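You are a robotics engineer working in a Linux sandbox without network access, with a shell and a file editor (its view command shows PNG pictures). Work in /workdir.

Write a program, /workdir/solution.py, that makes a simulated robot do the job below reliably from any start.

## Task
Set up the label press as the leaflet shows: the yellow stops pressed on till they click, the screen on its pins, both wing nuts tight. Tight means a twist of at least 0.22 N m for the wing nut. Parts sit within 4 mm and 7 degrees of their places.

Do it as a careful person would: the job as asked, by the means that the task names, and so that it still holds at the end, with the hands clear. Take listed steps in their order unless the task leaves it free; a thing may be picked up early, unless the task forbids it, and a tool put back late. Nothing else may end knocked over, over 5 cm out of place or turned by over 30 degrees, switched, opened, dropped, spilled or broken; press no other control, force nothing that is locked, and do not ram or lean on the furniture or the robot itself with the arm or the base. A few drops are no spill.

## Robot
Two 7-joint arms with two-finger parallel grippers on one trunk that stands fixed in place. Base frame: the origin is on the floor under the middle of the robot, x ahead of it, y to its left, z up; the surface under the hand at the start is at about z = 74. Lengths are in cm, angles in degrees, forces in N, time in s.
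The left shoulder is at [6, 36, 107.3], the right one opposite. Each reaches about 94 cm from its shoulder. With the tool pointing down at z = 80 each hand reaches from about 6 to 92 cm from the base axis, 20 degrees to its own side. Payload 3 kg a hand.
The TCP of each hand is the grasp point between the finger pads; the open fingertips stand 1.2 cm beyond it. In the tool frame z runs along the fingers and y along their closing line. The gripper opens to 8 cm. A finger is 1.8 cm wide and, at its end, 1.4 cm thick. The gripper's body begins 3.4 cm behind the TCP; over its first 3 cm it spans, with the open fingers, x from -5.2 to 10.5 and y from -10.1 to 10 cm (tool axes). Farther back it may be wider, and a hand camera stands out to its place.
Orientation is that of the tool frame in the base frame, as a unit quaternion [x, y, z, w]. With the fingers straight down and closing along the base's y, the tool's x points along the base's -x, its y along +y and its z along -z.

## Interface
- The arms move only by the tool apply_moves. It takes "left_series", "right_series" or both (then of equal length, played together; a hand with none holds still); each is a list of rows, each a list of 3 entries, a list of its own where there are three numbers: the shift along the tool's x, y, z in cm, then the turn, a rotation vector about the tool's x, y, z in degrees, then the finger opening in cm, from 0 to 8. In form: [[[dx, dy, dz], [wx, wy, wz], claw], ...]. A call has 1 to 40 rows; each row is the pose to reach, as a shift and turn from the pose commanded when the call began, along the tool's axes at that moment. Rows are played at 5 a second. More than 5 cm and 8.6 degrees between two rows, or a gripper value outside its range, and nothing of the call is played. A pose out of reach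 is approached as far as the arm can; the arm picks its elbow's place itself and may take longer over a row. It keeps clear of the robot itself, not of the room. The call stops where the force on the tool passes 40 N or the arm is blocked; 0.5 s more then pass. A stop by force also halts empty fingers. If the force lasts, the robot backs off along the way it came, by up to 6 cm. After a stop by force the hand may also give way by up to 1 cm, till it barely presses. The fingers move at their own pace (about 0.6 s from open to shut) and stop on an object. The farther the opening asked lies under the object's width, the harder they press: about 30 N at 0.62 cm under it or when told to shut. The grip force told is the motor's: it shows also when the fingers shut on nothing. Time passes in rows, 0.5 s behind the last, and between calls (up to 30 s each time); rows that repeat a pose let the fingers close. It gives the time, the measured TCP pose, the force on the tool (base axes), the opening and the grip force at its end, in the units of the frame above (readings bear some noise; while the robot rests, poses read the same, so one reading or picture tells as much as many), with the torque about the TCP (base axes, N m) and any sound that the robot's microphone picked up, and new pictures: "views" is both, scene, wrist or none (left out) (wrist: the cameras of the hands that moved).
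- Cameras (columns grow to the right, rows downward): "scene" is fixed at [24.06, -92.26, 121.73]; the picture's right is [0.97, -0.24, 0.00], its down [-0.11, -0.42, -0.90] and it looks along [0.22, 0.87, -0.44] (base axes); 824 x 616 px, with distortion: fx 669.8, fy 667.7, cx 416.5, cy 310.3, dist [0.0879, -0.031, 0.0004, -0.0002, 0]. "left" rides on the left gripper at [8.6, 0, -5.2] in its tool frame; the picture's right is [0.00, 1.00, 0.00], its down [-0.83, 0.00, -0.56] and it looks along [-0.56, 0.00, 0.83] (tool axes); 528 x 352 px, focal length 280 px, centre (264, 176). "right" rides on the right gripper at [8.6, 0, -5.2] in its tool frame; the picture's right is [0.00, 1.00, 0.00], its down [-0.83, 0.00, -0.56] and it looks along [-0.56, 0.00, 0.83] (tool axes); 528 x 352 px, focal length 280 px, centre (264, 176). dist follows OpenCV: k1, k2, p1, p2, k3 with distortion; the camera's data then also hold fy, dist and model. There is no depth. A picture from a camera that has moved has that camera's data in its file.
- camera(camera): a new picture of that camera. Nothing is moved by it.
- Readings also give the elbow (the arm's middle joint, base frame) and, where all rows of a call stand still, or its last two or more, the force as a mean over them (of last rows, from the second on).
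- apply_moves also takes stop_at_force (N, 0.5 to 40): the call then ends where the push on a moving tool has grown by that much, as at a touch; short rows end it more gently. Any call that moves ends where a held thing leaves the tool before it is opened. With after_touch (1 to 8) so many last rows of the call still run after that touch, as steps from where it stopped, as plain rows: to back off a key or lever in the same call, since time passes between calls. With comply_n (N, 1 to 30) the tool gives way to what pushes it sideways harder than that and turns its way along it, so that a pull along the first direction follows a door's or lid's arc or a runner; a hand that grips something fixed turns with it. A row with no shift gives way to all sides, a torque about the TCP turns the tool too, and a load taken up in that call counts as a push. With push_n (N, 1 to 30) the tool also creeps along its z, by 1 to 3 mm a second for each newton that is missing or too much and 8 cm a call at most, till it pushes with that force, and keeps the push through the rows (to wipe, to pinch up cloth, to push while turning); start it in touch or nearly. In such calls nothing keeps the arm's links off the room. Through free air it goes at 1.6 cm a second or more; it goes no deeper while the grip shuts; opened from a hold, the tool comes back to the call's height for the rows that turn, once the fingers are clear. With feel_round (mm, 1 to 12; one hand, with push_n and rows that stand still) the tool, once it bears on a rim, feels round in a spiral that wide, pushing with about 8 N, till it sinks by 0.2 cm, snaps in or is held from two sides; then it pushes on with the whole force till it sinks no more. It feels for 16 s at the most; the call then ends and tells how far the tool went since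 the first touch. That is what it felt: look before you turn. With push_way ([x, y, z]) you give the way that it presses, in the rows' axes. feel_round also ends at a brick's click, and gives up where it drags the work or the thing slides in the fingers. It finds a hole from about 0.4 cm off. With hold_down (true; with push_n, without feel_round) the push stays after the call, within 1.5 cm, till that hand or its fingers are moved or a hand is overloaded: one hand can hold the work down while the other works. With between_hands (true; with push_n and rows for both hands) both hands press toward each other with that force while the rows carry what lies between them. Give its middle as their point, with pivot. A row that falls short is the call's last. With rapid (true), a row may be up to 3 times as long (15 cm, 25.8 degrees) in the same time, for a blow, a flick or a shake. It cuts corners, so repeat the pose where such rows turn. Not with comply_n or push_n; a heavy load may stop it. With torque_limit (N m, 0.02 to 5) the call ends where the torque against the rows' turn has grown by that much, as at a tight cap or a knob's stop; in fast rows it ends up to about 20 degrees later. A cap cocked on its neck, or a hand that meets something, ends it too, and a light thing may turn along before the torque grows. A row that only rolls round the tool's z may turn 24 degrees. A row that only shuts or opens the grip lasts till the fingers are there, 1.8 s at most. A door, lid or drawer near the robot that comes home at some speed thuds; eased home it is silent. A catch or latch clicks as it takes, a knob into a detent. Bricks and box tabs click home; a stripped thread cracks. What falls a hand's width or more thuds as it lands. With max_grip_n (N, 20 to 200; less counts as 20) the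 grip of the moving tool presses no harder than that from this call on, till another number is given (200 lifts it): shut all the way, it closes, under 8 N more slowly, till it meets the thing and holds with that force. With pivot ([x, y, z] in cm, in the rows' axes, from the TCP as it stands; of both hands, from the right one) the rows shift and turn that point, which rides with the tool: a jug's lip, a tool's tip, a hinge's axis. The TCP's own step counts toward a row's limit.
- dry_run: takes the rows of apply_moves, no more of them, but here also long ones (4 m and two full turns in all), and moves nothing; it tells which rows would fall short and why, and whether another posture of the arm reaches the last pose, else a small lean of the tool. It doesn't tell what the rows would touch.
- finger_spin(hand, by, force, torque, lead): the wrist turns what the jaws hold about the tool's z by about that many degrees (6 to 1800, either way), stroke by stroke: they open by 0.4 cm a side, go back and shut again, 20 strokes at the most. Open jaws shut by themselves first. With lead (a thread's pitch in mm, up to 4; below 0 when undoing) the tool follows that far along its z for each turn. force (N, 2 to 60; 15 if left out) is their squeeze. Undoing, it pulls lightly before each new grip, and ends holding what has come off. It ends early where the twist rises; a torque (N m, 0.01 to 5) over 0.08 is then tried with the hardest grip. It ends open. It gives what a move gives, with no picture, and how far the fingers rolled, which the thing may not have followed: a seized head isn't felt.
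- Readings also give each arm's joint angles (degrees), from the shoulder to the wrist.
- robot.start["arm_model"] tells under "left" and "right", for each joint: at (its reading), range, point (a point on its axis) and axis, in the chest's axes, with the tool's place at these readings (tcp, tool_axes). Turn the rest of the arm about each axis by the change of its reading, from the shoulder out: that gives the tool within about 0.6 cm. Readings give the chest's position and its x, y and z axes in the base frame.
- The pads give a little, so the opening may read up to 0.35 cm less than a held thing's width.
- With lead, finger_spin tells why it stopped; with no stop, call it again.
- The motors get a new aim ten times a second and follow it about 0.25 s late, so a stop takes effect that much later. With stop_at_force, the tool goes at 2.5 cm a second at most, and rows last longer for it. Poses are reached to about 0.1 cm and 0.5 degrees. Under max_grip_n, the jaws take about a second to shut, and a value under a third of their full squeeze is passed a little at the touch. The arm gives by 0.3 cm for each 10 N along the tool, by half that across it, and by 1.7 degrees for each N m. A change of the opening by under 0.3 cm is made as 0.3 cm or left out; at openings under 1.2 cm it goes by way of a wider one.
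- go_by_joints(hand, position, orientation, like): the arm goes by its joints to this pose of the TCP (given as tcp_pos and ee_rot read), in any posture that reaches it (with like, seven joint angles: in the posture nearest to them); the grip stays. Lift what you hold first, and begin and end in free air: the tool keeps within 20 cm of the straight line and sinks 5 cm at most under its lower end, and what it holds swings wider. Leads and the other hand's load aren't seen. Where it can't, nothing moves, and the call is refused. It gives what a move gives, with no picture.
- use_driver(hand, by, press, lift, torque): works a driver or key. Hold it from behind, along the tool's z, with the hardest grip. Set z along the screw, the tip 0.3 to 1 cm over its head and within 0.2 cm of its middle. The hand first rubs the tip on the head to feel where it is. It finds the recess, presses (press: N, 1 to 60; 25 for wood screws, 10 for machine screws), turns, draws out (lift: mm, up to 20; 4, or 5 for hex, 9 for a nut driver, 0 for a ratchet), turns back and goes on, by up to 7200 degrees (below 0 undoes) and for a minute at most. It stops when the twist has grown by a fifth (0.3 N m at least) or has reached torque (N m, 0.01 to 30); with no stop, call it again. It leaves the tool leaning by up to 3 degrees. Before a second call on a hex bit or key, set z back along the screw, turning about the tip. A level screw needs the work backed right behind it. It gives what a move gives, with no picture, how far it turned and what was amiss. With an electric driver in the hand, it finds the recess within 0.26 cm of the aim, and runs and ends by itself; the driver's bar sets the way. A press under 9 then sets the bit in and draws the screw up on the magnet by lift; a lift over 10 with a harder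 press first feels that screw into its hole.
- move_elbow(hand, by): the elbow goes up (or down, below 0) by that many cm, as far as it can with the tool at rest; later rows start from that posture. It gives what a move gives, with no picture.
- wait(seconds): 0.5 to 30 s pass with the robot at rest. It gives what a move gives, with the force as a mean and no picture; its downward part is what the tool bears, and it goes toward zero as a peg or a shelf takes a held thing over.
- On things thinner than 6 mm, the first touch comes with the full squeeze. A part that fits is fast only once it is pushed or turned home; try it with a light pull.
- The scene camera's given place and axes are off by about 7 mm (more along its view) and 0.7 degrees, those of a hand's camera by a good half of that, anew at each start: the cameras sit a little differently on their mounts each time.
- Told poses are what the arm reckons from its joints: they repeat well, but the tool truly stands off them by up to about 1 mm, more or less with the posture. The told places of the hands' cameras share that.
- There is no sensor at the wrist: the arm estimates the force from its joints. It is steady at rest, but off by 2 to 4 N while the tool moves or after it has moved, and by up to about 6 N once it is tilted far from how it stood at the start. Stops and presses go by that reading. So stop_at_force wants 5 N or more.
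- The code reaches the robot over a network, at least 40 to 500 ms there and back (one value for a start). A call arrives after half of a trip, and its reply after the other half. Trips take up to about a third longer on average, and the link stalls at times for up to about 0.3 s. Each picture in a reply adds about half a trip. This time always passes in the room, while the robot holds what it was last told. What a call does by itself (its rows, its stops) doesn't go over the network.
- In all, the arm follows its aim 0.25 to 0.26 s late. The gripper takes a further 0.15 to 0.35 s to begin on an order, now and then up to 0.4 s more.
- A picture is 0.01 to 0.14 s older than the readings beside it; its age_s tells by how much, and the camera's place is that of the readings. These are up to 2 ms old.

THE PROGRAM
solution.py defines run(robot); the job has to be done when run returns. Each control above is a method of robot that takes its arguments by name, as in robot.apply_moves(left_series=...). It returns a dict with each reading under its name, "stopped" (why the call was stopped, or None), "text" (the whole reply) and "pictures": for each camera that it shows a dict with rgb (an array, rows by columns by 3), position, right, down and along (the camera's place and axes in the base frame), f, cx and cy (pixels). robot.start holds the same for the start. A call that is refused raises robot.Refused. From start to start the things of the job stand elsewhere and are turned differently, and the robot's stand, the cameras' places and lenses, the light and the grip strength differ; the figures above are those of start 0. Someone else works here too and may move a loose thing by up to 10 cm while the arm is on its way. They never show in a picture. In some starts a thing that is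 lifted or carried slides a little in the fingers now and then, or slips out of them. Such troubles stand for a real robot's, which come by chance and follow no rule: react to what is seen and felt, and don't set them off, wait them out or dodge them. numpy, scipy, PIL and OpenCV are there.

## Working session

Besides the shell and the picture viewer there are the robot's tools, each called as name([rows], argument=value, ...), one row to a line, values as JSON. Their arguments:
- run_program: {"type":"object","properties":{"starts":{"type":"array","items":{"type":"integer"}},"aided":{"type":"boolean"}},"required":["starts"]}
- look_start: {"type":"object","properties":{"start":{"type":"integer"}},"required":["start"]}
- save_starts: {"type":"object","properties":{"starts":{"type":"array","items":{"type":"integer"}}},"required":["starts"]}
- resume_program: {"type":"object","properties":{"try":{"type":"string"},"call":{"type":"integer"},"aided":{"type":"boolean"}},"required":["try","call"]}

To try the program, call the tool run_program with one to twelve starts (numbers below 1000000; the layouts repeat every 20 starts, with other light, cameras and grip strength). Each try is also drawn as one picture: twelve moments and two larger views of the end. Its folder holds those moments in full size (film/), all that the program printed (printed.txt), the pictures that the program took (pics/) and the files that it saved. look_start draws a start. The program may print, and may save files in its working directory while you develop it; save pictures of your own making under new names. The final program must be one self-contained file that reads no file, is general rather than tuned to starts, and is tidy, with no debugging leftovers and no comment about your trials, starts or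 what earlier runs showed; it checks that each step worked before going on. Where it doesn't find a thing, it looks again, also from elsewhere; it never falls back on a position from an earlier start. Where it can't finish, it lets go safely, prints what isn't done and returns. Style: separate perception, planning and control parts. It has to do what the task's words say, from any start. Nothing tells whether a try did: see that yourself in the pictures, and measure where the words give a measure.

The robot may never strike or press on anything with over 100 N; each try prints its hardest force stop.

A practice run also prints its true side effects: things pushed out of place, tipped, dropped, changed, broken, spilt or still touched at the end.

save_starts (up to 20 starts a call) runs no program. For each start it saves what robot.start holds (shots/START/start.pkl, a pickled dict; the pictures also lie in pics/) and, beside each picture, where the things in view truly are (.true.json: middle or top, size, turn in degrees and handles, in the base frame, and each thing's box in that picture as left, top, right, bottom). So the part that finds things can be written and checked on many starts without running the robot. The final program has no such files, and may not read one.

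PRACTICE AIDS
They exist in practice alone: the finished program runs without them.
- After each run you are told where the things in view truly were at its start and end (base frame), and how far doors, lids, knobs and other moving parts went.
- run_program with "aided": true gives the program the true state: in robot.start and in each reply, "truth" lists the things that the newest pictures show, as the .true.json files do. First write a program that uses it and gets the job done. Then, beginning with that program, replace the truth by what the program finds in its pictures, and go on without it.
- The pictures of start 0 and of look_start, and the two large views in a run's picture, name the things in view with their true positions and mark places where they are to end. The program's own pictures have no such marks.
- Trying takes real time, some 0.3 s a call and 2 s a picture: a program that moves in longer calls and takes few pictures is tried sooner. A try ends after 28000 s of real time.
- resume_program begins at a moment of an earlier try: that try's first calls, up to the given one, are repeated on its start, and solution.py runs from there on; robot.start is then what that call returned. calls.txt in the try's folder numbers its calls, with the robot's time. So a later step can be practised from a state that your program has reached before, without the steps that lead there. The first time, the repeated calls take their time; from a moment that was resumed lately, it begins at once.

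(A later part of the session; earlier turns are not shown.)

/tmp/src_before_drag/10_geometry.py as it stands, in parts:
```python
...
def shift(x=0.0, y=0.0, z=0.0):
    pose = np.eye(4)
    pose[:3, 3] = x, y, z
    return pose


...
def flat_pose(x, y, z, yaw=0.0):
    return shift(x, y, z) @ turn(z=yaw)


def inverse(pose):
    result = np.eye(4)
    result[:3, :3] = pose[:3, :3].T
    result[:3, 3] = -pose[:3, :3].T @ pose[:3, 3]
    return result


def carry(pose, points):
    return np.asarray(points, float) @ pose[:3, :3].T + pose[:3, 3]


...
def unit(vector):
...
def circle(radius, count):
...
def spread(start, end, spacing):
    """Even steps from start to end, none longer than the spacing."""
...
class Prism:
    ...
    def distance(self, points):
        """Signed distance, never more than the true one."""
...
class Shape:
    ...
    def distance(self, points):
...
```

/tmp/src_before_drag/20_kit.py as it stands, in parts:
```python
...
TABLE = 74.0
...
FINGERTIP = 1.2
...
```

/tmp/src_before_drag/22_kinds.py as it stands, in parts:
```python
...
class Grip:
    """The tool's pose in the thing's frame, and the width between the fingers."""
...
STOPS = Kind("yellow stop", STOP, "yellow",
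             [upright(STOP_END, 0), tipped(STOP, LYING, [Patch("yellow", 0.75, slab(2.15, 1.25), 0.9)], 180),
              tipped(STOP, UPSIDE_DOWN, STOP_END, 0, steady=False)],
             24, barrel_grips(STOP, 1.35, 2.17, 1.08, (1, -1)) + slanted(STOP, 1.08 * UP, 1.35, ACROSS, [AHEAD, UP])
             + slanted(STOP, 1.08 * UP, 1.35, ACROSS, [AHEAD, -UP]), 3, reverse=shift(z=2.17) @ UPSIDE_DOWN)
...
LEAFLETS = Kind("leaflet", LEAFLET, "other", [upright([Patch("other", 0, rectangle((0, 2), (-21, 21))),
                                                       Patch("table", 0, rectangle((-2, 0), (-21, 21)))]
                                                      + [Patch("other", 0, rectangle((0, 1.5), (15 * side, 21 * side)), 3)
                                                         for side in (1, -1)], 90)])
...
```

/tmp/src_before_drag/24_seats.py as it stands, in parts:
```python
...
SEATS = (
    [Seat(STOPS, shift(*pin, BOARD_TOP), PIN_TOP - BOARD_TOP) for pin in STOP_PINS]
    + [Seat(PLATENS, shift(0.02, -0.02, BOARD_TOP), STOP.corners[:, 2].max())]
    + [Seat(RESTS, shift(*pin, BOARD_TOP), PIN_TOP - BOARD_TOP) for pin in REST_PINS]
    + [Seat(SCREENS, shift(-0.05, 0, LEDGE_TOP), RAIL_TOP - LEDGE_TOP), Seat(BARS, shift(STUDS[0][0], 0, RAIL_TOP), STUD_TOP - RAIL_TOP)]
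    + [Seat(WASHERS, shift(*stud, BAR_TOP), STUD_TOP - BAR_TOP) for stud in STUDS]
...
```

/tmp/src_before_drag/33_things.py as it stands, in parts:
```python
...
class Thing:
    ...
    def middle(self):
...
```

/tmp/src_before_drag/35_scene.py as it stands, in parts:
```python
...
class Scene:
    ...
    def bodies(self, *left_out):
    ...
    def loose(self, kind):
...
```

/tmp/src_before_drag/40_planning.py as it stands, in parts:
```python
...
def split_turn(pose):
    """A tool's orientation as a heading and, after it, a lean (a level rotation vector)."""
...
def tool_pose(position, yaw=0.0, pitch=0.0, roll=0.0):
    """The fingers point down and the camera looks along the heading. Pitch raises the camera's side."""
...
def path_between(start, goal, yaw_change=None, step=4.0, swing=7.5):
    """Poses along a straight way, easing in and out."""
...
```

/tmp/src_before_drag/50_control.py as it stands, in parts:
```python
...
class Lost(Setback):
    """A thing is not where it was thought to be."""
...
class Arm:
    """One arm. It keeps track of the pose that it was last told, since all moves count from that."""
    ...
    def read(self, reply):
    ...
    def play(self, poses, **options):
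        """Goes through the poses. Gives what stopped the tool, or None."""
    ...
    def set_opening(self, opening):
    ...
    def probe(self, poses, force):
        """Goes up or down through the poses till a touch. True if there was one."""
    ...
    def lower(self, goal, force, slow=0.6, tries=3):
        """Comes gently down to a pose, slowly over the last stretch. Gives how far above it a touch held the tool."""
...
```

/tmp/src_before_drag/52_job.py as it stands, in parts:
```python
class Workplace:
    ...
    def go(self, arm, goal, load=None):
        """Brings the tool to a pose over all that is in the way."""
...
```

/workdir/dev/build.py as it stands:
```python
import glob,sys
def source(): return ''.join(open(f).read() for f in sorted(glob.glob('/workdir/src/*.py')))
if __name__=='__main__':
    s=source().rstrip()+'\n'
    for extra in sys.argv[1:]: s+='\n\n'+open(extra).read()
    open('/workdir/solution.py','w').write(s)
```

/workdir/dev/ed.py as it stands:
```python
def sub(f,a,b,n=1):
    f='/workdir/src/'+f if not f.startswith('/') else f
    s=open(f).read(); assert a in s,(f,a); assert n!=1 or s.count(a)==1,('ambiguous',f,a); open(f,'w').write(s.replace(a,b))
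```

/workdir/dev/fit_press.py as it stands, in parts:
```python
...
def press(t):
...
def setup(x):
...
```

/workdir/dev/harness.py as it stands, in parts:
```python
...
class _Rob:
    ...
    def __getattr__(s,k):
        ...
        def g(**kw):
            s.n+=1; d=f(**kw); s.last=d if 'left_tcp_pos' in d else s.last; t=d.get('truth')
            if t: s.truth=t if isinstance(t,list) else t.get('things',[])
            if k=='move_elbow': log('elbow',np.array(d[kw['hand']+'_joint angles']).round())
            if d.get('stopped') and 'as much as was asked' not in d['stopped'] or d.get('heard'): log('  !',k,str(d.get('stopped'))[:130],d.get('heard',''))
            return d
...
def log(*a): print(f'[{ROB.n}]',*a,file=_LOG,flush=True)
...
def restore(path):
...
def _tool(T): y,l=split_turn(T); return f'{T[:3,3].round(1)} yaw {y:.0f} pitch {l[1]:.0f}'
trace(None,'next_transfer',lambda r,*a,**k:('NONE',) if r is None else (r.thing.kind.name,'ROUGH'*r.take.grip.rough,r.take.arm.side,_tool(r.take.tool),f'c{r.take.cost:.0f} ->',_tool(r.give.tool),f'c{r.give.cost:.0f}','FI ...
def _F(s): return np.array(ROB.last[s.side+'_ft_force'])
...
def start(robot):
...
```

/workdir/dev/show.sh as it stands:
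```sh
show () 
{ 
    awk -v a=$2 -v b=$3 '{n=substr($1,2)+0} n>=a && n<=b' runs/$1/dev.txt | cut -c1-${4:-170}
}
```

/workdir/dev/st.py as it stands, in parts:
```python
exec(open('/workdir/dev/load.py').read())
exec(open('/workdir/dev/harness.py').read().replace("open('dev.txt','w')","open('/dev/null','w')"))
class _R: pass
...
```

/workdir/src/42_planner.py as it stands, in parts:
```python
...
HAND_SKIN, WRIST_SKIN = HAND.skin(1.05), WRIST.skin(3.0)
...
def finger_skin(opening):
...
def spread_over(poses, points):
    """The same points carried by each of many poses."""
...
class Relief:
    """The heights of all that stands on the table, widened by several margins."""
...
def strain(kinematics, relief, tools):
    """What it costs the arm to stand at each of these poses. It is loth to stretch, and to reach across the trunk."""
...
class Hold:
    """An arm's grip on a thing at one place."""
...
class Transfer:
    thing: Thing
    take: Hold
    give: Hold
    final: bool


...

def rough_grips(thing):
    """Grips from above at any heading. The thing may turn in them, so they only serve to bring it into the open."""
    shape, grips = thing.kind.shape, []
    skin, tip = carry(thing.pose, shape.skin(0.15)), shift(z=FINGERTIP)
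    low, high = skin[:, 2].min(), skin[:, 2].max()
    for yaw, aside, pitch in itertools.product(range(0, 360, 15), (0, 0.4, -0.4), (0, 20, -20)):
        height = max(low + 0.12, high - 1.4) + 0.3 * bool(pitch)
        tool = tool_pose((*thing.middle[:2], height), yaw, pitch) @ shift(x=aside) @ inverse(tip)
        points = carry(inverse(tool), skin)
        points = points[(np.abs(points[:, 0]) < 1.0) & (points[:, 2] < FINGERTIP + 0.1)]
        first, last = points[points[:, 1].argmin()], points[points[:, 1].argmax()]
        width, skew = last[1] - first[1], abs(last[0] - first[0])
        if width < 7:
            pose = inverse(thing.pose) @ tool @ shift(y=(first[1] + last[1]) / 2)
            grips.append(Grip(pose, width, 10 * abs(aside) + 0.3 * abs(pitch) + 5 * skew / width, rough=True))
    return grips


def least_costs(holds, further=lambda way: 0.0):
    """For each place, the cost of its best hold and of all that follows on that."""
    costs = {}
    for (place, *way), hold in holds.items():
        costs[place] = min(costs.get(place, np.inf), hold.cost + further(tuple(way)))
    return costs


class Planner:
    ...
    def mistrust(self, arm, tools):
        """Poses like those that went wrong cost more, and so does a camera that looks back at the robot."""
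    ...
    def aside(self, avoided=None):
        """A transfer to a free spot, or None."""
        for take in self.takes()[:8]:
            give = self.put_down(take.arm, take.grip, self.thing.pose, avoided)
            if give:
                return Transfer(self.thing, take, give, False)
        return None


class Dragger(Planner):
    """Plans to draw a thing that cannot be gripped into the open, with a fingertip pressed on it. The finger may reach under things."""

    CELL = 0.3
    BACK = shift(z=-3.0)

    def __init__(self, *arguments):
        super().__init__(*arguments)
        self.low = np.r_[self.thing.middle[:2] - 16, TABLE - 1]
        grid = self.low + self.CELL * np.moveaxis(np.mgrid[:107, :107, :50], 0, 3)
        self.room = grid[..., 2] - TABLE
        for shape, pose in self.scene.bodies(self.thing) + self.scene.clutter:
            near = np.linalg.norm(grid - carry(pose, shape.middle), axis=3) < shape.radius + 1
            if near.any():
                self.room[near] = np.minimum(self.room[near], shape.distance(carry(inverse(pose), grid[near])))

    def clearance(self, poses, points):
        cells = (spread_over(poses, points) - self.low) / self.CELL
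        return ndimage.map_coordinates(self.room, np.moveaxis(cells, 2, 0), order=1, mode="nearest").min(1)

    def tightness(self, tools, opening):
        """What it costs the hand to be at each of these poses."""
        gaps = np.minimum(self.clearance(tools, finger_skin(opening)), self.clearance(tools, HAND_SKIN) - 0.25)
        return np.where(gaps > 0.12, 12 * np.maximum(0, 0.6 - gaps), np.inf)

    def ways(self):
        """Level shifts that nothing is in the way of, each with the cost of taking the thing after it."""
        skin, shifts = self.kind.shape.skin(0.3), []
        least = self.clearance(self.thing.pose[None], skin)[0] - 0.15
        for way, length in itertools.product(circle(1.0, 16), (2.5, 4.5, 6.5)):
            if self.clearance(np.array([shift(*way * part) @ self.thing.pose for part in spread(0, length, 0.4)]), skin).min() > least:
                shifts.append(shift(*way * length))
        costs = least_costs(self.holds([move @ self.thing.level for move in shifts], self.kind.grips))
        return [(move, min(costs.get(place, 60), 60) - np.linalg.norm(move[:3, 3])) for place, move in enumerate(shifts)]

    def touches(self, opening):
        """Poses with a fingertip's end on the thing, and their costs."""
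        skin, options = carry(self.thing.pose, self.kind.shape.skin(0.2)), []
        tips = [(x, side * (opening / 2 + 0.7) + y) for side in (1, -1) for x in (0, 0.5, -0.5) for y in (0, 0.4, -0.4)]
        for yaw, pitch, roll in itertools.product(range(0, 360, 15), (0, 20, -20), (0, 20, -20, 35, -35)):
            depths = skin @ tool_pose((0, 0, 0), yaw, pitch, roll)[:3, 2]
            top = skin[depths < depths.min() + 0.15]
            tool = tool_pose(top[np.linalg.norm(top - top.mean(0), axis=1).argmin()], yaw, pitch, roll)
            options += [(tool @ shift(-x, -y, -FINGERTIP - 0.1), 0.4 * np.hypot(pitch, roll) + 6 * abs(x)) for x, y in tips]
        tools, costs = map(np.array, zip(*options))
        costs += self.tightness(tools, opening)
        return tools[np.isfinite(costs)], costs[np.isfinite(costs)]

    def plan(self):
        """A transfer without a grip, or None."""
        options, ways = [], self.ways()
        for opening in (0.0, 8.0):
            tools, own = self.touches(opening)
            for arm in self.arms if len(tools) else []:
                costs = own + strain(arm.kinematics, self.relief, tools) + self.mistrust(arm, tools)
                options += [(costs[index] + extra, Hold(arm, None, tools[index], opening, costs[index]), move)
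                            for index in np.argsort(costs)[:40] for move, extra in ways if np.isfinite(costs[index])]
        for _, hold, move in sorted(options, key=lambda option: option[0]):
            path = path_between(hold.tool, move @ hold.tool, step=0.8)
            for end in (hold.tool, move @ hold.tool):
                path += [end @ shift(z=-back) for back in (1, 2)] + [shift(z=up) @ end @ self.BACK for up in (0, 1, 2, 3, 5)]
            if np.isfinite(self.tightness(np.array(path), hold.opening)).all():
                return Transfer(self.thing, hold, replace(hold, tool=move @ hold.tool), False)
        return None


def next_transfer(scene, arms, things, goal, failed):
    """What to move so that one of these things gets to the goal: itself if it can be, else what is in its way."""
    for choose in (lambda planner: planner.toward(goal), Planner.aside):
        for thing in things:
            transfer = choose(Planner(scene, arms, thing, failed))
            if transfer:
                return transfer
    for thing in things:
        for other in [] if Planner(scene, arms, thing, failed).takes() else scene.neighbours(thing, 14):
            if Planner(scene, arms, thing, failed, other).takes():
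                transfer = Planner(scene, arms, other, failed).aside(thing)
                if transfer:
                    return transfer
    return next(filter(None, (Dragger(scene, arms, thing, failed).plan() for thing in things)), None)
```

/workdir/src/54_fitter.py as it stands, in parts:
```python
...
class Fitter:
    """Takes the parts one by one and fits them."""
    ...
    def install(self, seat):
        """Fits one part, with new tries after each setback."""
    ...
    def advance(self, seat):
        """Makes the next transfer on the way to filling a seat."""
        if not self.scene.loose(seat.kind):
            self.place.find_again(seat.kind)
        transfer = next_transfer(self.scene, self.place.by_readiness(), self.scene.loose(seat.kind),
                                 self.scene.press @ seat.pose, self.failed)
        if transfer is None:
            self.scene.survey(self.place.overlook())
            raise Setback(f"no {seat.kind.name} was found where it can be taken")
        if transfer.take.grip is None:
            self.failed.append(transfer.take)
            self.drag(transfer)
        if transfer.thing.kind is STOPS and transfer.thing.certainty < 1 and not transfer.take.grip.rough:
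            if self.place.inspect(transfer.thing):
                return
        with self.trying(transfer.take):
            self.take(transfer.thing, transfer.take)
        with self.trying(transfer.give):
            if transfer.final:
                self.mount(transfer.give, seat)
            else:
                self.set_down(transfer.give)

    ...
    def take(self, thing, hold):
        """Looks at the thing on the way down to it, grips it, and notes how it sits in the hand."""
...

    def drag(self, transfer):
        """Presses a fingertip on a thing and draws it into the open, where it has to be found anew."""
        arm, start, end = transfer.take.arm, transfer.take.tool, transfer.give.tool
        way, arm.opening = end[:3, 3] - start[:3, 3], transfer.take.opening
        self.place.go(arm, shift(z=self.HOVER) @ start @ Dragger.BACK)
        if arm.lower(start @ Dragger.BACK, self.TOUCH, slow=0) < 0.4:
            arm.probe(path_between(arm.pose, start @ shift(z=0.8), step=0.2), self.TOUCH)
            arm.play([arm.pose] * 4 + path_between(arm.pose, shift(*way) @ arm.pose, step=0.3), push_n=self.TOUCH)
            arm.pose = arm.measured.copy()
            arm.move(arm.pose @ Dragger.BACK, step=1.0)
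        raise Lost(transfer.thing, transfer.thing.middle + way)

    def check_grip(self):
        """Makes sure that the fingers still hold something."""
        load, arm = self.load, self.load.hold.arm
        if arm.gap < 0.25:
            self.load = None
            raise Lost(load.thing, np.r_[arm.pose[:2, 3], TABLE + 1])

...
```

```bash
cd /workdir && cat > /tmp/e.py <<'E'
exec(open('/workdir/dev/ed.py').read())
s=open('/workdir/src/42_planner.py').read()
a=s.index('def rough_grips(thing):'); b=s.index('def least_costs(')
s=s[:a]+'''def rough_grips(thing):
    """Grips from above at any heading, also off the middle. The thing may turn in them, so they only serve to bring it into the open."""
    shape, grips = thing.kind.shape, []
    skin, tip = carry(thing.pose, shape.skin(max(0.15, shape.radius / 25))), shift(z=FINGERTIP)
    low, high = skin[:, 2].min(), skin[:, 2].max()
    for yaw, pitch, aside in itertools.product(range(0, 360, 15), (0, 18, -18, 28, -28), np.linspace(-1.05, 1.05, 9)):
        height = max(low + 0.1, high - 1.4) + 0.9 * np.sin(np.radians(abs(pitch)))
        tool = flat_pose(*thing.middle[:2], height, yaw) @ tool_pose((aside * shape.radius, 0, 0), 0, pitch) @ inverse(tip)
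        points = carry(inverse(tool), skin)
        depths = np.minimum(0.9 - np.abs(points[:, 0]), FINGERTIP - points[:, 2])
        touched, held = points[depths > -0.1], points[depths > min(0.2, (high - low) / 4)]
        if len(held):
            first, last = touched[touched[:, 1].argmin()], touched[touched[:, 1].argmax()]
            width, skew = last[1] - first[1], abs(last[0] - first[0])
            cost = 12 * abs(aside) + 0.3 * abs(pitch) + (5 * skew + 25 * (width - np.ptp(held[:, 1]))) / max(width, 0.5)
            if 0.3 < width < 7 and cost < 32:
                grips.append(Grip(inverse(thing.pose) @ tool @ shift(y=(first[1] + last[1]) / 2), width, cost, rough=True))
    return grips


'''+s[b:]
a=s.index('class Dragger('); b=s.index('def next_transfer(')
s=s[:a]+'''class Dragger(Planner):
    """Plans to draw a thing that cannot be lifted into the open: pinched, or under a fingertip. The fingers may reach under things."""

    CELL = 0.3
    BACK = shift(z=-3.0)

    def __init__(self, *arguments):
        super().__init__(*arguments)
        self.low = np.r_[self.thing.middle[:2] - 18, TABLE - 1]
        grid = self.low + self.CELL * np.moveaxis(np.mgrid[:120, :120, :60], 0, 3)
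        self.room = grid[..., 2] - TABLE
        for shape, pose in self.scene.bodies(self.thing) + self.scene.clutter:
            near = np.linalg.norm(grid - carry(pose, shape.middle), axis=3) < shape.radius + 1
            if near.any():
                self.room[near] = np.minimum(self.room[near], shape.distance(carry(inverse(pose), grid[near])))

    def clearance(self, poses, points):
        cells = (spread_over(poses, points) - self.low) / self.CELL
        return ndimage.map_coordinates(self.room, np.moveaxis(cells, 2, 0), order=1, cval=1.0).min(1)

    def tightness(self, tools, opening):
        """What it costs the hand to be at each of these poses."""
        tips = self.clearance(shift(z=0.15) @ tools, finger_skin(round(opening, 1)))
        gaps = np.minimum(tips, self.clearance(tools, HAND_SKIN) - 0.25)
        return np.where(gaps > 0.12, 12 * np.maximum(0, 0.6 - gaps), np.inf)

    def ways(self):
        """Level shifts that nothing is in the way of. Each costs by how hard the thing is to take, or how hemmed in, after it."""
        skin, moves = self.kind.shape.skin(0.3), []
        least = self.clearance(self.thing.pose[None], skin)[0] - 0.15
        for way, length in itertools.product(circle(1.0, 16), (1.5, 3, 4.5, 6.5)):
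            if self.clearance(np.array([shift(*way * part) @ self.thing.pose for part in spread(0, length, 0.4)]), skin).min() > least:
                moves.append(shift(*way * length))
        costs = least_costs(self.holds([move @ self.thing.level for move in moves], self.kind.grips))
        walls = cv2.GaussianBlur(np.maximum(self.relief.levels[0] - self.thing.middle[2], 0), (0, 0), 2 / Relief.CELL)
        return [(move, min(costs.get(place, np.inf), 30 + 10 * walls[tuple(self.relief.cells(carry(move, self.thing.middle)))]))
                for place, move in enumerate(moves)]

    def touches(self):
        """Holds without a grip: a fingertip's end lies on the thing."""
        skin = carry(self.thing.pose, self.kind.shape.skin(0.2))
        for yaw, pitch, roll in itertools.product(range(0, 360, 15), (0, 20, -20), (0, 20, -20, 35, -35)):
            depths = skin @ tool_pose((0, 0, 0), yaw, pitch, roll)[:3, 2]
            top = skin[depths < depths.min() + 0.15]
            tool = tool_pose(top[np.linalg.norm(top - top.mean(0), axis=1).argmin()], yaw, pitch, roll)
            for (opening, y), x in itertools.product([(0.0, 0.6), (0.0, -0.6), (8.0, 4.7), (8.0, -4.7)], (0, 0.5, -0.5)):
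                yield Hold(None, None, tool @ shift(x, y, -FINGERTIP), opening, 25 + 0.4 * np.hypot(pitch, roll) + 6 * abs(x))

    def pinches(self):
        for grip in rough_grips(self.thing):
            yield Hold(None, grip, self.thing.pose @ grip.pose, min(8.0, grip.width + 0.7), grip.cost)

    def passable(self, hold, move):
        """True if the hand can come in along its fingers, make the move and leave the same way."""
        path = path_between(hold.tool, move @ hold.tool, step=0.8)
        for end in (hold.tool, move @ hold.tool):
            path += [end @ shift(z=-back) for back in (1, 2)] + [shift(z=up) @ end @ self.BACK for up in (0, 1, 2, 3, 5)]
        return (np.isfinite(self.tightness(np.array(path), hold.opening)).all()
                and np.isfinite(strain(hold.arm.kinematics, self.relief, np.array([move @ hold.tool]))[0]))

    def plan(self):
        """The best drag, or None. Under a fingertip, a thing that can roll follows only along its axis."""
        holds = [replace(hold, cost=hold.cost + self.tightness(hold.tool[None], hold.opening)[0])
                 for hold in itertools.chain(self.pinches(), self.touches())]
        holds = sorted((hold for hold in holds if np.isfinite(hold.cost)), key=lambda hold: hold.cost)[:120]
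        axis = self.thing.pose[:3, 2] * (self.kind.twins > 2 and abs(self.thing.pose[2, 2]) < 0.5)
        options, ways, tools = [], self.ways(), np.array([hold.tool for hold in holds])
        for arm in self.arms if holds else []:
            for hold, cost in zip(holds, strain(arm.kinematics, self.relief, tools) + self.mistrust(arm, tools)):
                for move, after in ways if np.isfinite(cost) else []:
                    rolling = (hold.grip is None) * abs(np.cross(unit(move[:3, 3]), axis)[2])
                    options.append((hold.cost + cost + after + 50 * rolling, replace(hold, arm=arm), move))
        for _, hold, move in sorted(options, key=lambda option: option[0]):
            if self.passable(hold, move):
                return Transfer(self.thing, hold, replace(hold, tool=move @ hold.tool), dragged=True)
        return None


'''+s[b:]
s=s.replace('''    final: bool
''','''    final: bool = False
    dragged: bool = False
''').replace("return Transfer(self.thing, take, give, False)","return Transfer(self.thing, take, give)")
open('/workdir/src/42_planner.py','w').write(s)
s=open('/workdir/src/54_fitter.py').read()
a=s.index('    def drag(self, transfer):'); b=s.index('    def check_grip(self):')
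s=s[:a]+'''    def drag(self, transfer):
        """Draws a thing into the open, where it has to be found anew."""
        hold, arm = transfer.take, transfer.take.arm
        move, arm.opening = transfer.give.tool @ inverse(hold.tool), hold.opening
        self.place.go(arm, shift(z=self.HOVER) @ hold.tool @ Dragger.BACK)
        if arm.lower(hold.tool @ Dragger.BACK, self.TOUCH, slow=0) < 0.4:
            arm.probe(path_between(arm.pose, hold.tool @ shift(z=0 if hold.grip else 0.8), step=0.2), self.TOUCH)
            if hold.grip:
                arm.set_opening(0)
                arm.play(path_between(arm.pose, shift(z=0.1) @ move @ arm.pose, step=0.3), stop_at_force=20)
                arm.set_opening(hold.opening)
            else:
                arm.play([arm.pose] * 4 + path_between(arm.pose, move @ arm.pose, step=0.3), push_n=self.TOUCH)
            arm.pose = arm.measured.copy()
            arm.move(arm.pose @ Dragger.BACK, step=1.0)
        raise Lost(transfer.thing, carry(move, transfer.thing.middle))

'''+s[b:]
s=s.replace("        if transfer.take.grip is None:\n","        if transfer.dragged:\n")
open('/workdir/src/54_fitter.py','w').write(s)
E
python3 /tmp/e.py; cat > /tmp/l0.py <<'E'
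import sys
sys.argv=['x']
exec(open('/workdir/dev/offplan.py').read().split("if __name__")[0])
sc,arms=setup(0)
th=sc.loose(STOPS)[2]
for xy,hd in (((16.64,-1.34),17),((17.47,-.62),31),((18.2,-.3),31),((19,-1),17),((20.2,-1),17),((18.8,-5),17)):
    th.pose=sc.press@flat_pose(*xy,0,hd)@STOPS.stances[1].pose
    t=time.time(); r=next_transfer(sc,arms,[th],sc.press@SEATS[0].pose,[])
    print(xy,f'{time.time()-t:.0f}s',r and (r.dragged,r.take.arm.side,r.take.grip and (r.take.grip.rough,round(r.take.grip.width,2)),round(r.take.cost),r.take.opening,carry(inverse(sc.press),r.take.tool[:3,3]),split_turn(r.take.tool),r.give.tool[:3,3]-r.take.tool[:3,3]))
E
python3 /tmp/l0.py
```

```text
(16.64, -1.34) 6s (True, 'right', None, 44, 8.0, array([18.273,  1.692,  4.79 ]), (np.float64(-2.2556602206562818e-15), array([35., 20.,  0.])), array([1.5, 0. , 0. ]))
(17.47, -0.62) 5s None
(18.2, -0.3) 5s (True, 'left', (True, np.float64(1.84)), 24, np.float64(2.536185053995778), array([19.579, -0.076,  1.519]), (np.float64(1.8296651432695628e-16), array([ 0., 18.,  0.])), array([ 0. , -6.5,  0. ]))
(19, -1) 2s (False, 'left', (True, np.float64(2.15)), 23, np.float64(3.749648196681209), array([19.669, -1.1  ,  1.3  ]), (np.float64(-14.999999999999996), array([ 0., -0.,  0.])), array([ 4.431, 27.776,  0.   ]))
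(20.2, -1) 2s (False, 'left', (True, np.float64(2.3)), 11, np.float64(3.9028876892060684), array([20.525, -1.087,  1.3  ]), (np.float64(-14.999999999999996), array([ 0., -0.,  0.])), array([ 3.563, 27.419,  0.   ]))
(18.8, -5) 2s (False, 'right', (True, np.float64(1.92)), 18, np.float64(3.5197889578939274), array([19.824, -5.076,  1.3  ]), (np.float64(-14.999999999999996), array([ 0., -0.,  0.])), array([-10.897, -16.472,   0.   ]))
```

```bash
cd /workdir && cat > /tmp/l0.py <<'E'
import sys
sys.argv=['x']
exec(open('/workdir/dev/offplan.py').read().split("if __name__")[0])
sc,arms=setup(0)
th=sc.loose(STOPS)[2]
print(inverse(sc.press)@sc.loose(LEAFLETS)[0].pose)
for xy,hd in (((17.47,-.62),31),((17.9,-.3),31),((17.,0),0)):
    th.pose=sc.press@flat_pose(*xy,0,hd)@STOPS.stances[1].pose
    d=Dragger(sc,arms,th,[])
    H=[replace(h,cost=h.cost+d.tightness(h.tool[None],h.opening)[0]) for h in itertools.chain(d.pinches(),d.touches())]
    H=sorted((h for h in H if np.isfinite(h.cost)),key=lambda h:h.cost); print(xy,len(H))
    for h in H[:12]:
        T=h.tool; path=[T@shift(z=-b) for b in (1,2)]+[shift(z=u)@T@d.BACK for u in (0,1,2,3,5)]
        print(bool(h.grip),round(h.cost),carry(inverse(sc.press),T[:3,3]),np.round(split_turn(T)[0]),split_turn(T)[1].round(),[strain(a.kinematics,d.relief,T[None])[0].round() for a in arms],d.tightness(np.array(path),h.opening).round())
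E
python3 /tmp/l0.py
```

```text
[[ 0.999 -0.041  0.    24.602]
 [ 0.041  0.999  0.    -2.752]
 [ 0.     0.     1.     0.   ]
 [ 0.     0.     0.     1.   ]]
(17.47, -0.62) 6
True 27 [18.682 -0.872  1.582] -15.0 [ 0. 28.  0.] [np.float64(inf), np.float64(inf)] [ 4. inf inf  6.  0.  0.  0.]
False 45 [18.441  2.197  4.79 ] -0.0 [35. 20.  0.] [np.float64(0.0), np.float64(0.0)] [inf inf inf  5.  0.  0.  0.]
False 46 [14.035  0.244  4.79 ] 45.0 [ 35. -20.   0.] [np.float64(0.0), np.float64(0.0)] [inf inf inf  2.  0.  0.  0.]
False 48 [18.912  2.248  4.629] -0.0 [35. 20.  0.] [np.float64(3.0), np.float64(0.0)] [inf inf inf  5.  0.  0.  0.]
False 48 [18.788 -3.421  4.729] -15.0 [-35.  20.   0.] [np.float64(inf), np.float64(inf)] [5. 4. 3. 2. 0. 0. 0.]
False 49 [18.705  2.89   4.629] 15.0 [35. 20.  0.] [np.float64(inf), np.float64(inf)] [5. 5. 4. 3. 0. 0. 0.]
(17.9, -0.3) 21
True 15 [18.444 -0.446  1.582] -15.0 [ 0. 28.  0.] [np.float64(inf), np.float64(inf)] [inf inf inf inf  1.  0.  0.]
True 20 [18.771 -0.524  1.582] -15.0 [ 0. 28.  0.] [np.float64(inf), np.float64(inf)] [ 5. inf inf inf  0.  0.  0.]
True 22 [18.908 -0.57   1.519] -15.0 [-0. 18.  0.] [np.float64(0.0), np.float64(0.0)] [inf inf inf inf  0.  0.  0.]
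True 31 [19.615 -0.002  1.519] 0.0 [ 0. 18.  0.] [np.float64(0.0), np.float64(0.0)] [3. 2. 1. 3. 0. 0. 0.]
False 41 [19.61  -4.654  2.291] -0.0 [ 0. 20.  0.] [np.float64(0.0), np.float64(0.0)] [5. 4. 2. 0. 0. 0. 0.]
False 41 [19.608 -0.554  2.291] -0.0 [ 0. 20.  0.] [np.float64(0.0), np.float64(0.0)] [5. 4. 2. 0. 0. 0. 0.]
False 41 [19.608  0.646  2.291] -0.0 [ 0. 20.  0.] [np.float64(0.0), np.float64(0.0)] [5. 4. 2. 0. 0. 0. 0.]
False 42 [18.897 -3.949  3.824] -15.0 [-20.  20.  -0.] [np.float64(inf), np.float64(inf)] [3. 3. 0. 0. 0. 0. 0.]
False 42 [18.86   4.142  3.772] 15.0 [20. 20.  0.] [np.float64(inf), np.float64(inf)] [3. 3. 0. 0. 0. 0. 0.]
False 44 [19.917 -3.676  3.798] 0.0 [-20.  20.   0.] [np.float64(0.0), np.float64(0.0)] [4. 3. 2. 2. 0. 0. 0.]
False 44 [17.873 -3.934  3.798] -30.0 [-20.  20.  -0.] [np.float64(inf), np.float64(inf)] [5. 5. 5. 0. 0. 0. 0.]
False 45 [19.777  3.88   3.772] -0.0 [20. 20.  0.] [np.float64(0.0), np.float64(0.0)] [6. 4. 4. 2. 0. 0. 0.]
(17.0, 0) 2
False 49 [18.537  3.101  4.629] 15.0 [35. 20.  0.] [np.float64(inf), np.float64(inf)] [inf inf inf  5.  0.  0.  0.]
False 49 [18.54  -3.101  4.629] -15.0 [-35.  20.   0.] [np.float64(inf), np.float64(inf)] [inf inf inf  5.  0.  0.  0.]
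```

```bash
cd /workdir && cat > /tmp/e.py <<'E'
exec(open('/workdir/dev/ed.py').read())
sub('42_planner.py','''    CELL = 0.3
    BACK = shift(z=-3.0)
''','''    CELL = 0.3
''')
sub('42_planner.py','''class Dragger(Planner):''','''def drawn_back(tool, distance=3.0):
    """A pose from which the fingers come in at a flatter angle than they lean at."""
    return shift(*-distance * unit(tool[:3, 2] * (2.5, 2.5, 1))) @ tool


class Dragger(Planner):''')
sub('42_planner.py','''come in along its fingers, make the move and leave the same way''','''come in, make the move and leave again''')
sub('42_planner.py','''        for end in (hold.tool, move @ hold.tool):
            path += [end @ shift(z=-back) for back in (1, 2)] + [shift(z=up) @ end @ self.BACK for up in (0, 1, 2, 3, 5)]
''','''        path += [drawn_back(hold.tool, back) for back in (1, 2)] + [shift(z=up) @ drawn_back(hold.tool) for up in (0, 1, 2, 3, 5)]
        path += [shift(z=up) @ drawn_back(move @ hold.tool, 1.0) for up in (0, 1, 2, 3, 5)]
''')
sub('42_planner.py','(0, 18, -18, 28, -28)','(0, 14, -14, 22, -22)')
sub('42_planner.py','''[(0.0, 0.6), (0.0, -0.6), (8.0, 4.7), (8.0, -4.7)]''','''[(0.0, 0.6), (0.0, -0.6), (8.0, 4.5), (8.0, -4.5)]''')
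sub('54_fitter.py','''        self.place.go(arm, shift(z=self.HOVER) @ hold.tool @ Dragger.BACK)
        if arm.lower(hold.tool @ Dragger.BACK, self.TOUCH, slow=0) < 0.4:
            arm.probe(path_between(arm.pose, hold.tool @ shift(z=0 if hold.grip else 0.8), step=0.2), self.TOUCH)
            if hold.grip:
''','''        self.place.go(arm, shift(z=self.HOVER) @ drawn_back(hold.tool))
        if arm.lower(drawn_back(hold.tool), self.TOUCH, slow=0) < 0.4:
            beyond = [] if hold.grip else path_between(hold.tool, shift(z=-0.8) @ hold.tool, step=0.15)
            arm.probe(path_between(arm.pose, hold.tool, step=0.2) + beyond, self.TOUCH)
            if hold.grip:
''')
sub('54_fitter.py','''step=0.3), push_n=self.TOUCH)
            arm.pose = arm.measured.copy()
            arm.move(arm.pose @ Dragger.BACK, step=1.0)
''','''step=0.3), push_n=self.TOUCH)
            arm.pose = arm.measured.copy()
            arm.play(path_between(arm.pose, drawn_back(arm.pose, 1.5), step=0.4))
''')
E
python3 /tmp/e.py; cat > /tmp/l0.py <<'E'
import sys
sys.argv=['x']
exec(open('/workdir/dev/offplan.py').read().split("if __name__")[0])
sc,arms=setup(0)
th=sc.loose(STOPS)[2]
for xy,hd in (((16.64,-1.34),17),((17.1,-1),25),((17.47,-.62),31),((17.9,-.3),31),((18.2,-.3),31),((18.2,.2),60),((17,0),0),((16.2,-2.5),90),((16.2,-4.5),17)):
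    th.pose=sc.press@flat_pose(*xy,0,hd)@STOPS.stances[1].pose
    t=time.time(); r=next_transfer(sc,arms,[th],sc.press@SEATS[0].pose,[])
    print(xy,f'{time.time()-t:.0f}s',r and (r.dragged,r.take.arm.side,r.take.grip and (r.take.grip.rough,float(round(r.take.grip.width,2))),round(r.take.cost),float(r.take.opening),carry(inverse(sc.press),r.take.tool[:3,3]),round(split_turn(r.take.tool)[0]),split_turn(r.take.tool)[1],r.give.tool[:3,3]-r.take.tool[:3,3]))
E
python3 /tmp/l0.py
```

```text
(16.64, -1.34) 6s (True, 'right', None, 43, 8.0, array([18.253,  1.528,  4.677]), 0, array([35., 20.,  0.]), array([ 1.386, -0.574,  0.   ]))
(17.1, -1) 5s (True, 'right', None, 44, 8.0, array([18.237,  1.627,  4.604]), 0, array([35., 20.,  0.]), array([-1.061, -1.061,  0.   ]))
(17.47, -0.62) 6s (True, 'right', None, 44, 8.0, array([18.421,  2.032,  4.677]), 0, array([35., 20.,  0.]), array([ 0. , -6.5,  0. ]))
(17.9, -0.3) 6s (True, 'left', (True, 1.69), 29, 2.3872520865069387, array([19.535, -0.002,  1.482]), 0, array([ 0., 14., -0.]), array([ 0. , -6.5,  0. ]))
(18.2, -0.3) 5s (True, 'left', (True, 1.84), 23, 2.536185053995778, array([19.499, -0.076,  1.482]), 0, array([ 0., 14., -0.]), array([ 0. , -6.5,  0. ]))
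(18.2, 0.2) 5s (True, 'left', (True, 2.37), 27, 3.066006151651626, array([19.499,  0.229,  1.482]), 0, array([-0., 14., -0.]), array([ 0. , -6.5,  0. ]))
(17, 0) 5s None
(16.2, -2.5) 6s (True, 'right', None, 44, 8.0, array([13.986, -1.82 ,  4.872]), 45, array([35., -0.,  0.]), array([ 2.487, -6.005,  0.   ]))
(16.2, -4.5) 5s (True, 'left', None, 42, 8.0, array([15.437, -1.988,  4.799]), 15, array([35.,  0.,  0.]), array([4.5, 0. , 0. ]))
```

```bash
cd /workdir && cat > /tmp/e.py <<'E'
exec(open('/workdir/dev/ed.py').read())
sub('42_planner.py','''        return (np.isfinite(self.tightness(np.array(path), hold.opening)).all()
                and np.isfinite(strain(hold.arm.kinematics, self.relief, np.array([move @ hold.tool]))[0]))
''','''        path = np.array(path)
        return np.isfinite(self.tightness(path, hold.opening)).all() and self.relief.gaps(spread_over(path, WRIST_SKIN))[1].min() > 0.7
''')
sub('42_planner.py','''        return [(move, min(costs.get(place, np.inf), 30 + 10 * walls[tuple(self.relief.cells(carry(move, self.thing.middle)))]))
                for place, move in enumerate(moves)]
''','''        now, *later = [walls[tuple(self.relief.cells(carry(move, self.thing.middle)))] for move in [np.eye(4)] + moves]
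        return [(move, min(costs.get(place, np.inf), 30 + 10 * later[place]))
                for place, move in enumerate(moves) if place in costs or later[place] < now]
''')
sub('42_planner.py','''"""Level shifts that nothing is in the way of. Each costs by how hard the thing is to take, or how hemmed in, after it."""''','''"""Level shifts toward the open. Each costs by how hard the thing is to take, or how hemmed in, after it."""''')
E
python3 /tmp/e.py; python3 /tmp/l0.py
cat > dev/x_drag.py <<'E'
def _play(f):
    def g(s,poses,**k):
        r=f(s,poses,**k)
        if k and _DR[0]: log('play',k,len(poses),'goal',poses[-1][:3,3],'at',s.measured[:3,3],'F',_F(s),r and r[:60])
        return r
    return g
Arm.play=_play(Arm.play); _DR=[1]
def run(robot):
    robot=start(robot)
    place,_=restore(open('/workdir/dev/resume.txt').read().strip())
    f=Fitter(place); sc=place.scene
    sc.things=[t for t in sc.things if t.kind is not STOPS or t.middle[0]>50]; STOPS.count=1
    try: f.install(SEATS[0])
    except Setback as e: log('FAILED',e)
E
sed -i "s/'ROUGH'\*r.take.grip.rough/'DRAG'*r.dragged,'TOUCH' if r.take.grip is None else 'ROUGH'*r.take.grip.rough/" dev/harness.py
python3 - <<'E'
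s=open('/workdir/dev/harness.py').read()
s=s.replace("            s.n+=1; d=f(**kw);","            s.n+=1\n            if s.n>s.cap: raise KeyboardInterrupt('call cap')\n            d=f(**kw);").replace("s.n=0;","s.n=0; s.cap=1300;")
open('/workdir/dev/harness.py','w').write(s)
E
grep -n "cap" dev/harness.py
```

```text
(16.64, -1.34) 6s (True, 'right', None, 49, 8.0, array([17.782,  1.477,  4.838]), 0, array([35., 20.,  0.]), array([2.772, 1.148, 0.   ]))
(17.1, -1) 6s (True, 'right', None, 44, 8.0, array([18.237,  1.627,  4.604]), 0, array([35., 20.,  0.]), array([ 2.487, -6.005,  0.   ]))
(17.47, -0.62) 5s (True, 'left', None, 45, 8.0, array([18.467,  3.637,  3.705]), 15, array([20., 20.,  0.]), array([1.061, 1.061, 0.   ]))
(17.9, -0.3) 5s (True, 'left', (True, 1.69), 29, 2.3872520865069387, array([19.535, -0.002,  1.482]), 0, array([ 0., 14., -0.]), array([ 0. , -6.5,  0. ]))
(18.2, -0.3) 5s (True, 'left', (True, 1.84), 23, 2.536185053995778, array([19.499, -0.076,  1.482]), 0, array([ 0., 14., -0.]), array([ 0. , -6.5,  0. ]))
(18.2, 0.2) 5s (True, 'left', (True, 2.37), 27, 3.066006151651626, array([19.499,  0.229,  1.482]), 0, array([-0., 14., -0.]), array([ 0. , -6.5,  0. ]))
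(17, 0) 5s None
(16.2, -2.5) 5s (True, 'left', None, 44, 8.0, array([13.986, -1.82 ,  4.872]), 45, array([35., -0.,  0.]), array([ 2.487, -6.005,  0.   ]))
(16.2, -4.5) 5s (True, 'left', None, 42, 8.0, array([15.437, -1.988,  4.799]), 15, array([35.,  0.,  0.]), array([4.5, 0. , 0. ]))
7:    def __init__(s,r): s._r=r; s.start=r.start; s.Refused=r.Refused; s.n=0; s.cap=1300; s.truth={}; s.last=r.start
12:            if s.n>s.cap: raise KeyboardInterrupt('call cap')
```

```bash
cd /workdir && cat > /tmp/l1.py <<'E'
import sys
sys.argv=['x']
exec(open('/workdir/dev/offplan.py').read().split("if __name__")[0])
sc,arms=setup(0)
th=sc.loose(STOPS)[2]
th.pose=sc.press@flat_pose(17.1,-1,0,25)@STOPS.stances[1].pose
d=Dragger(sc,arms,th,[])
print([(m[:2,3].round(1).tolist(),round(c)) for m,c in d.ways()])
H=[replace(h,cost=h.cost+d.tightness(h.tool[None],h.opening)[0]) for h in itertools.chain(d.pinches(),d.touches())]
H=sorted((h for h in H if np.isfinite(h.cost)),key=lambda h:h.cost)
for h in H[:5]:
    P=np.array([shift(x)@h.tool for x in (0,1,2,3,4)])
    print(split_turn(h.tool),d.clearance(P,finger_skin(8.)),d.clearance(P,HAND_SKIN),d.relief.gaps(spread_over(P,WRIST_SKIN))[1])
    pts=carry(P[3],HAND_SKIN); c=np.array([ndimage.map_coordinates(d.room,((pts-d.low)/d.CELL).T,order=1,cval=1.)])[0]; i=c.argmin(); print(HAND_SKIN[i],carry(inverse(sc.press),pts[i]))
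for s,p in sc.clutter: print(carry(inverse(sc.press)@p,s.corners).min(0),carry(inverse(sc.press)@p,s.corners).max(0))
E
python3 /tmp/l1.py
```

```text
[([1.5, 0.0], 49), ([3.0, 0.0], 39), ([4.5, 0.0], 34), ([6.5, 0.0], 37), ([1.4, 0.6], 49), ([2.8, 1.1], 41), ([4.2, 1.7], 35), ([6.0, 2.5], 35), ([1.1, 1.1], 53), ([2.1, 2.1], 44), ([3.2, 3.2], 36), ([4.6, 4.6], 32), ([0.6, 1.4], 55), ([1.1, 2.8], 48), ([1.7, 4.2], 39), ([2.5, 6.0], 32), ([0.0, 3.0], 52), ([0.0, 4.5], 44), ([0.0, 6.5], 36), ([-0.6, -1.4], 52), ([-1.1, -2.8], 47), ([-0.0, -1.5], 50), ([-0.0, -3.0], 41), ([-0.0, -4.5], 36), ([-0.0, -6.5], 34), ([0.6, -1.4], 47), ([1.1, -2.8], 38), ([1.7, -4.2], 33), ([2.5, -6.0], 30), ([1.1, -1.1], 47), ([2.1, -2.1], 37), ([3.2, -3.2], 32), ([4.6, -4.6], 31), ([1.4, -0.6], 47), ([2.8, -1.1], 38), ([4.2, -1.7], 33), ([6.0, -2.5], 34)]
(np.float64(-2.2556602206562818e-15), array([35., 20.,  0.])) [0.366 0.366 0.366 0.366 0.366] [ 0.624  0.863  0.863  0.041 -0.105] [7.874 5.889 3.903 2.2   0.215]
[-5.2  -1.6  -4.55] [27.431 -1.708  5.505]
(np.float64(14.999999999999998), array([35., 20.,  0.])) [0.375 0.44  0.44  0.44  0.44 ] [ 0.763  0.937  0.308 -0.102 -0.135] [ 3.533  1.547 -0.155 -2.141 -4.127]
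[-5.2   -0.8   -7.363] [29.131 -0.078  8.173]
(np.float64(-2.2556602206562818e-15), array([35., 20.,  0.])) [0.206 0.206 0.206 0.206 0.206] [ 0.703  0.703  0.425 -0.127 -0.103] [ 6.568  4.865  2.88   0.894 -0.808]
[-5.2   -1.6   -7.363] [28.805 -3.236  7.489]
(np.float64(14.999999999999998), array([35., 20.,  0.])) [0.28 0.28 0.28 0.28 0.28] [ 0.776  0.721 -0.147 -0.146 -0.111] [ 2.509  0.524 -1.179 -3.164 -5.15 ]
[-5.2    0.8   -7.363] [29.39   1.404  8.911]
(np.float64(14.999999999999998), array([35., 20.,  0.])) [0.38  0.396 0.601 0.601 0.601] [ 0.526  0.997  0.779 -0.076 -0.117] [ 4.556  2.57   0.868 -1.118 -3.104]
[-5.2   -1.6   -7.363] [28.781 -0.905  7.884]
[36.482 43.514  0.   ] [49.484 54.516 13.   ]
[ 36.512 -42.987   0.   ] [ 43.013 -34.985  13.   ]
[ 35.517 -55.488   0.   ] [ 41.518 -47.986  13.   ]
[ 47.977 -67.984   0.   ] [53.023 68.018 13.   ]
```

```bash
cd /workdir && sed -i 's/(1.5, 3, 4.5, 6.5)/(1.2, 2.5, 4.5, 6.5)/; s/50 \* rolling/90 * rolling/' src/42_planner.py && sed -i 's/drawn_back(arm.pose, 1.5)/drawn_back(arm.pose, 1.0)/' src/54_fitter.py && python3 /tmp/l0.py && echo /workdir/runs/029_start0/state_54.pkl > dev/resume.txt && python3 dev/build.py dev/harness.py dev/x_drag.py; sed -n 50,58p runs/029_start0/calls.txt | cut -c1-100
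```

```text
(16.64, -1.34) 5s (True, 'right', None, 43, 8.0, array([18.253,  1.528,  4.677]), 0, array([35., 20.,  0.]), array([2.31 , 0.957, 0.   ]))
(17.1, -1) 5s (True, 'right', None, 44, 8.0, array([18.237,  1.627,  4.604]), 0, array([35., 20.,  0.]), array([2.31 , 0.957, 0.   ]))
(17.47, -0.62) 5s (True, 'left', None, 45, 8.0, array([18.467,  3.637,  3.705]), 15, array([20., 20.,  0.]), array([1.109, 0.459, 0.   ]))
(17.9, -0.3) 5s (True, 'left', (True, 1.69), 29, 2.3872520865069387, array([19.535, -0.002,  1.482]), 0, array([ 0., 14., -0.]), array([ 0. , -6.5,  0. ]))
(18.2, -0.3) 5s (True, 'left', (True, 1.84), 23, 2.536185053995778, array([19.499, -0.076,  1.482]), 0, array([ 0., 14., -0.]), array([ 0. , -6.5,  0. ]))
(18.2, 0.2) 5s (True, 'left', (True, 2.37), 27, 3.066006151651626, array([19.499,  0.229,  1.482]), 0, array([-0., 14., -0.]), array([ 0. , -6.5,  0. ]))
(17, 0) 5s None
(16.2, -2.5) 5s (True, 'left', None, 39, 8.0, array([15.553, -0.69 ,  4.898]), 15, array([35.,  0.,  0.]), array([ 0. , -4.5,  0. ]))
(16.2, -4.5) 6s (True, 'left', None, 42, 8.0, array([15.437, -1.988,  4.799]), 15, array([35.,  0.,  0.]), array([4.157, 1.722, 0.   ]))
50 103.3 s camera
51 106.3 s apply_moves
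52 106.5 s camera
53 111.0 s apply_moves
54 111.2 s camera
55 124.0 s apply_moves
56 126.1 s go_by_joints
57 132.6 s apply_moves
58 139.7 s apply_moves
```

resume_program(try="029_start0", call=54, aided=true)

```text
start 0: the program ran to its end; ended at 371 s after 89 calls; force stops 0; side effects: none; picture: runs/030_start0/film.png
truly, at the start (base frame, cm): white platen middle [53.4, 44.8, 75.0], turned 48.0 degrees; rubber screen rest middle [28.2, -19.6, 75.1], turned 96.0 degrees; rubber screen rest middle [30.8, -24.5, 75.1], turned -11.0 degrees; printing screen middle [49.6, 24.0, 75.0], turned -89.0 degrees; clamp bar middle [60.7, -26.2, 75.5], turned -91.0 degrees; thick washer middle [59.0, -37.4, 75.3], turned -91.0 degrees; counterweight middle [35.6, 23.4, 74.6], turned -146.0 degrees; thick washer middle [58.9, -42.8, 75.3], turned -91.0 degrees; counterweight middle [27.4, 22.7, 74.6], turned -141.0 degrees; squeegee middle [43.8, -30.6, 77.0], turned 18.0 degrees; ink pot middle [59.9, 12.1, 76.8], turned -179.0 degrees; yellow lay stop middle [58.6, -4.4, 74.7], turned -72.0 degrees; yellow lay stop middle [29.7, -13.3, 74.7], turned -126.0 degrees; yellow lay stop middle [29.8, -6.6, 74.7], turned 64.0 degrees; wing nut middle [29.1, 4.0, 74.7], turned -63.0 degrees; wing nut middle [31.8, -45.5, 74.7], turned -65.0 degrees
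truly, at the end (base frame, cm): rubber screen rest middle [28.2, -19.6, 75.1], turned 96.0 degrees; rubber screen rest middle [30.8, -24.5, 75.1], turned -11.0 degrees; printing screen middle [49.6, 24.0, 75.0], turned -89.0 degrees; clamp bar middle [60.7, -26.2, 75.5], turned -91.0 degrees; thick washer middle [59.0, -37.4, 75.3], turned -91.0 degrees; counterweight middle [35.6, 23.4, 74.6], turned -146.0 degrees; thick washer middle [58.9, -42.8, 75.3], turned -91.0 degrees; counterweight middle [27.4, 22.7, 74.6], turned -141.0 degrees; squeegee middle [43.8, -30.6, 77.0], turned 18.0 degrees; ink pot middle [59.9, 12.1, 76.8], turned -179.0 degrees; yellow lay stop middle [45.0, 0.7, 76.6], turned -169.0 degrees; yellow lay stop middle [29.8, -6.6, 74.7], turned 64.0 degrees; wing nut middle [29.1, 4.0, 74.7], turned -63.0 degrees; wing nut middle [31.8, -45.5, 74.7], turned -65.0 degrees; hinged press rail middle [53.6, -3.0, 78.5], turned to -0.0 degrees (shut 0.0, open 35.0); label press leaflet middle [76.9, -6.2, 87.3], turned -90.0 degrees
truly, parts that move: hinged press rail turns from 0 (shut) to 35 (open) degrees: -0 at the start, -0 to -0 on the way, -0 at the end
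```

```bash
cd /workdir; . dev/show.sh; show 030_start0 54 200 190 | grep -v "^.....\? play" | head -50; show 030_start0 54 200 190 | grep "push_n\|force': 20"
```

```text
[54] next_transfer yellow stop DRAG TOUCH right [60.2 -1.3 78.7] yaw -0 pitch 20 c43 -> [62.5 -0.4 78.7] yaw -0 pitch 20 c43 
[54] cramped UNWIND left [48.6 -2.4 88.9] yaw -170 pitch -0 [   2.   25.   41.  121.  -24.   42. -111.] [  42.   19.    0.  122.    0.   39. -128.]
[65] cramped UNWIND right [60.3 -3.4 96.6] yaw -179 pitch 26 [ -17.   23.   51.  120.  -58.   34. -106.] [  36.   15.   -5.  123.  -30.   23. -124.]
[71] look_near yellow stop [60.93 -3.25 74.68] False []
[96] overlook
[96] next_transfer yellow stop   left [ 29.1 -12.8  75.3] yaw -35 pitch -0 c21 -> [66.  23.8 75.3] yaw -90 pitch 0 c6 
[99] recheck yellow stop q 0.85 cert 0.1 [ 29.71 -13.2   74.68] [29.7, -13.3, 74.7]
[99] cramped UNWIND left [ 32.6 -15.3  84.9] yaw 145 pitch -8 [  15.   40.   49.  114.  -33.   51. -132.] [  61.   27.    1.  115.    5.   45. -157.]
[103] recheck yellow stop q 0.87 cert 1.4 [ 29.74 -13.2   74.68] [29.7, -13.3, 74.7]
[106] lower 8.0 short -0.01 miss [ 0.01 -0.01] F [ 1.2 -1.6 -0.8]
[107] set_opening 0.0 gap 1.32 grip 30.4
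[108] take in hand off nominal [ 0.01 -0.02  0.  ]
[110] lower 8.0 short 0.16 miss [-0.02 -0.  ] F [ 0.3 -1.9  1.1]
[113] next_transfer yellow stop   left [65.9 23.9 75.6] yaw -90 pitch -32 c3 -> [64.8 34.7 75.9] yaw -30 pitch 53 c3 
[115] recheck yellow stop q 0.89 cert 5.4 [66.8  23.17 74.68] [66.9, 23.1, 74.7]
[118] lower 8.0 short -0.03 miss [0.04 0.02] F [-1.4 -1.  -1.8]
[119] set_opening 0.0 gap 1.29 grip 29.6
[120] take in hand off nominal [ 0.09  0.01 -0.15]
[123] lower 8.0 short 0.33 miss [ 0.01 -0.  ] F [ 0.6 -0.2 -1.1]
[126] next_transfer yellow stop   left [64.2 35.  75.9] yaw -0 pitch -0 c0 -> [45.   0.8 77.4] yaw -45 pitch 0 c1 FINAL
[128] recheck yellow stop q 0.80 cert 8.0 [64.2  35.13 75.09] [64.2, 35.0, 75.1]
[131] lower 8.0 short -0.05 miss [0.04 0.  ] F [ 0.5 -0.2  0.2]
[132] set_opening 0.0 gap 1.32 grip 30.2
[133] take in hand off nominal [ 0.01 -0.   -0.03]
[139] lower 8.0 short 0.13 miss [-0.03 -0.04] F [ 4.5 -4.6  3.5]
[140]   ! apply_moves stopped in row 16 (left hand): the force on the tool changed by as much as was asked; the commanded pose now lies on the row's lin snap
[140] lower 28 short 1.31 miss [-0.01 -0.07] F [ 1.5 -2.4  3.5]
[61] play {'push_n': 8.0} 15 goal [62.55 -0.37 78.64] at [62.13 -0.06 78.18] F [-3.8 -4.7  7.5] None
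```

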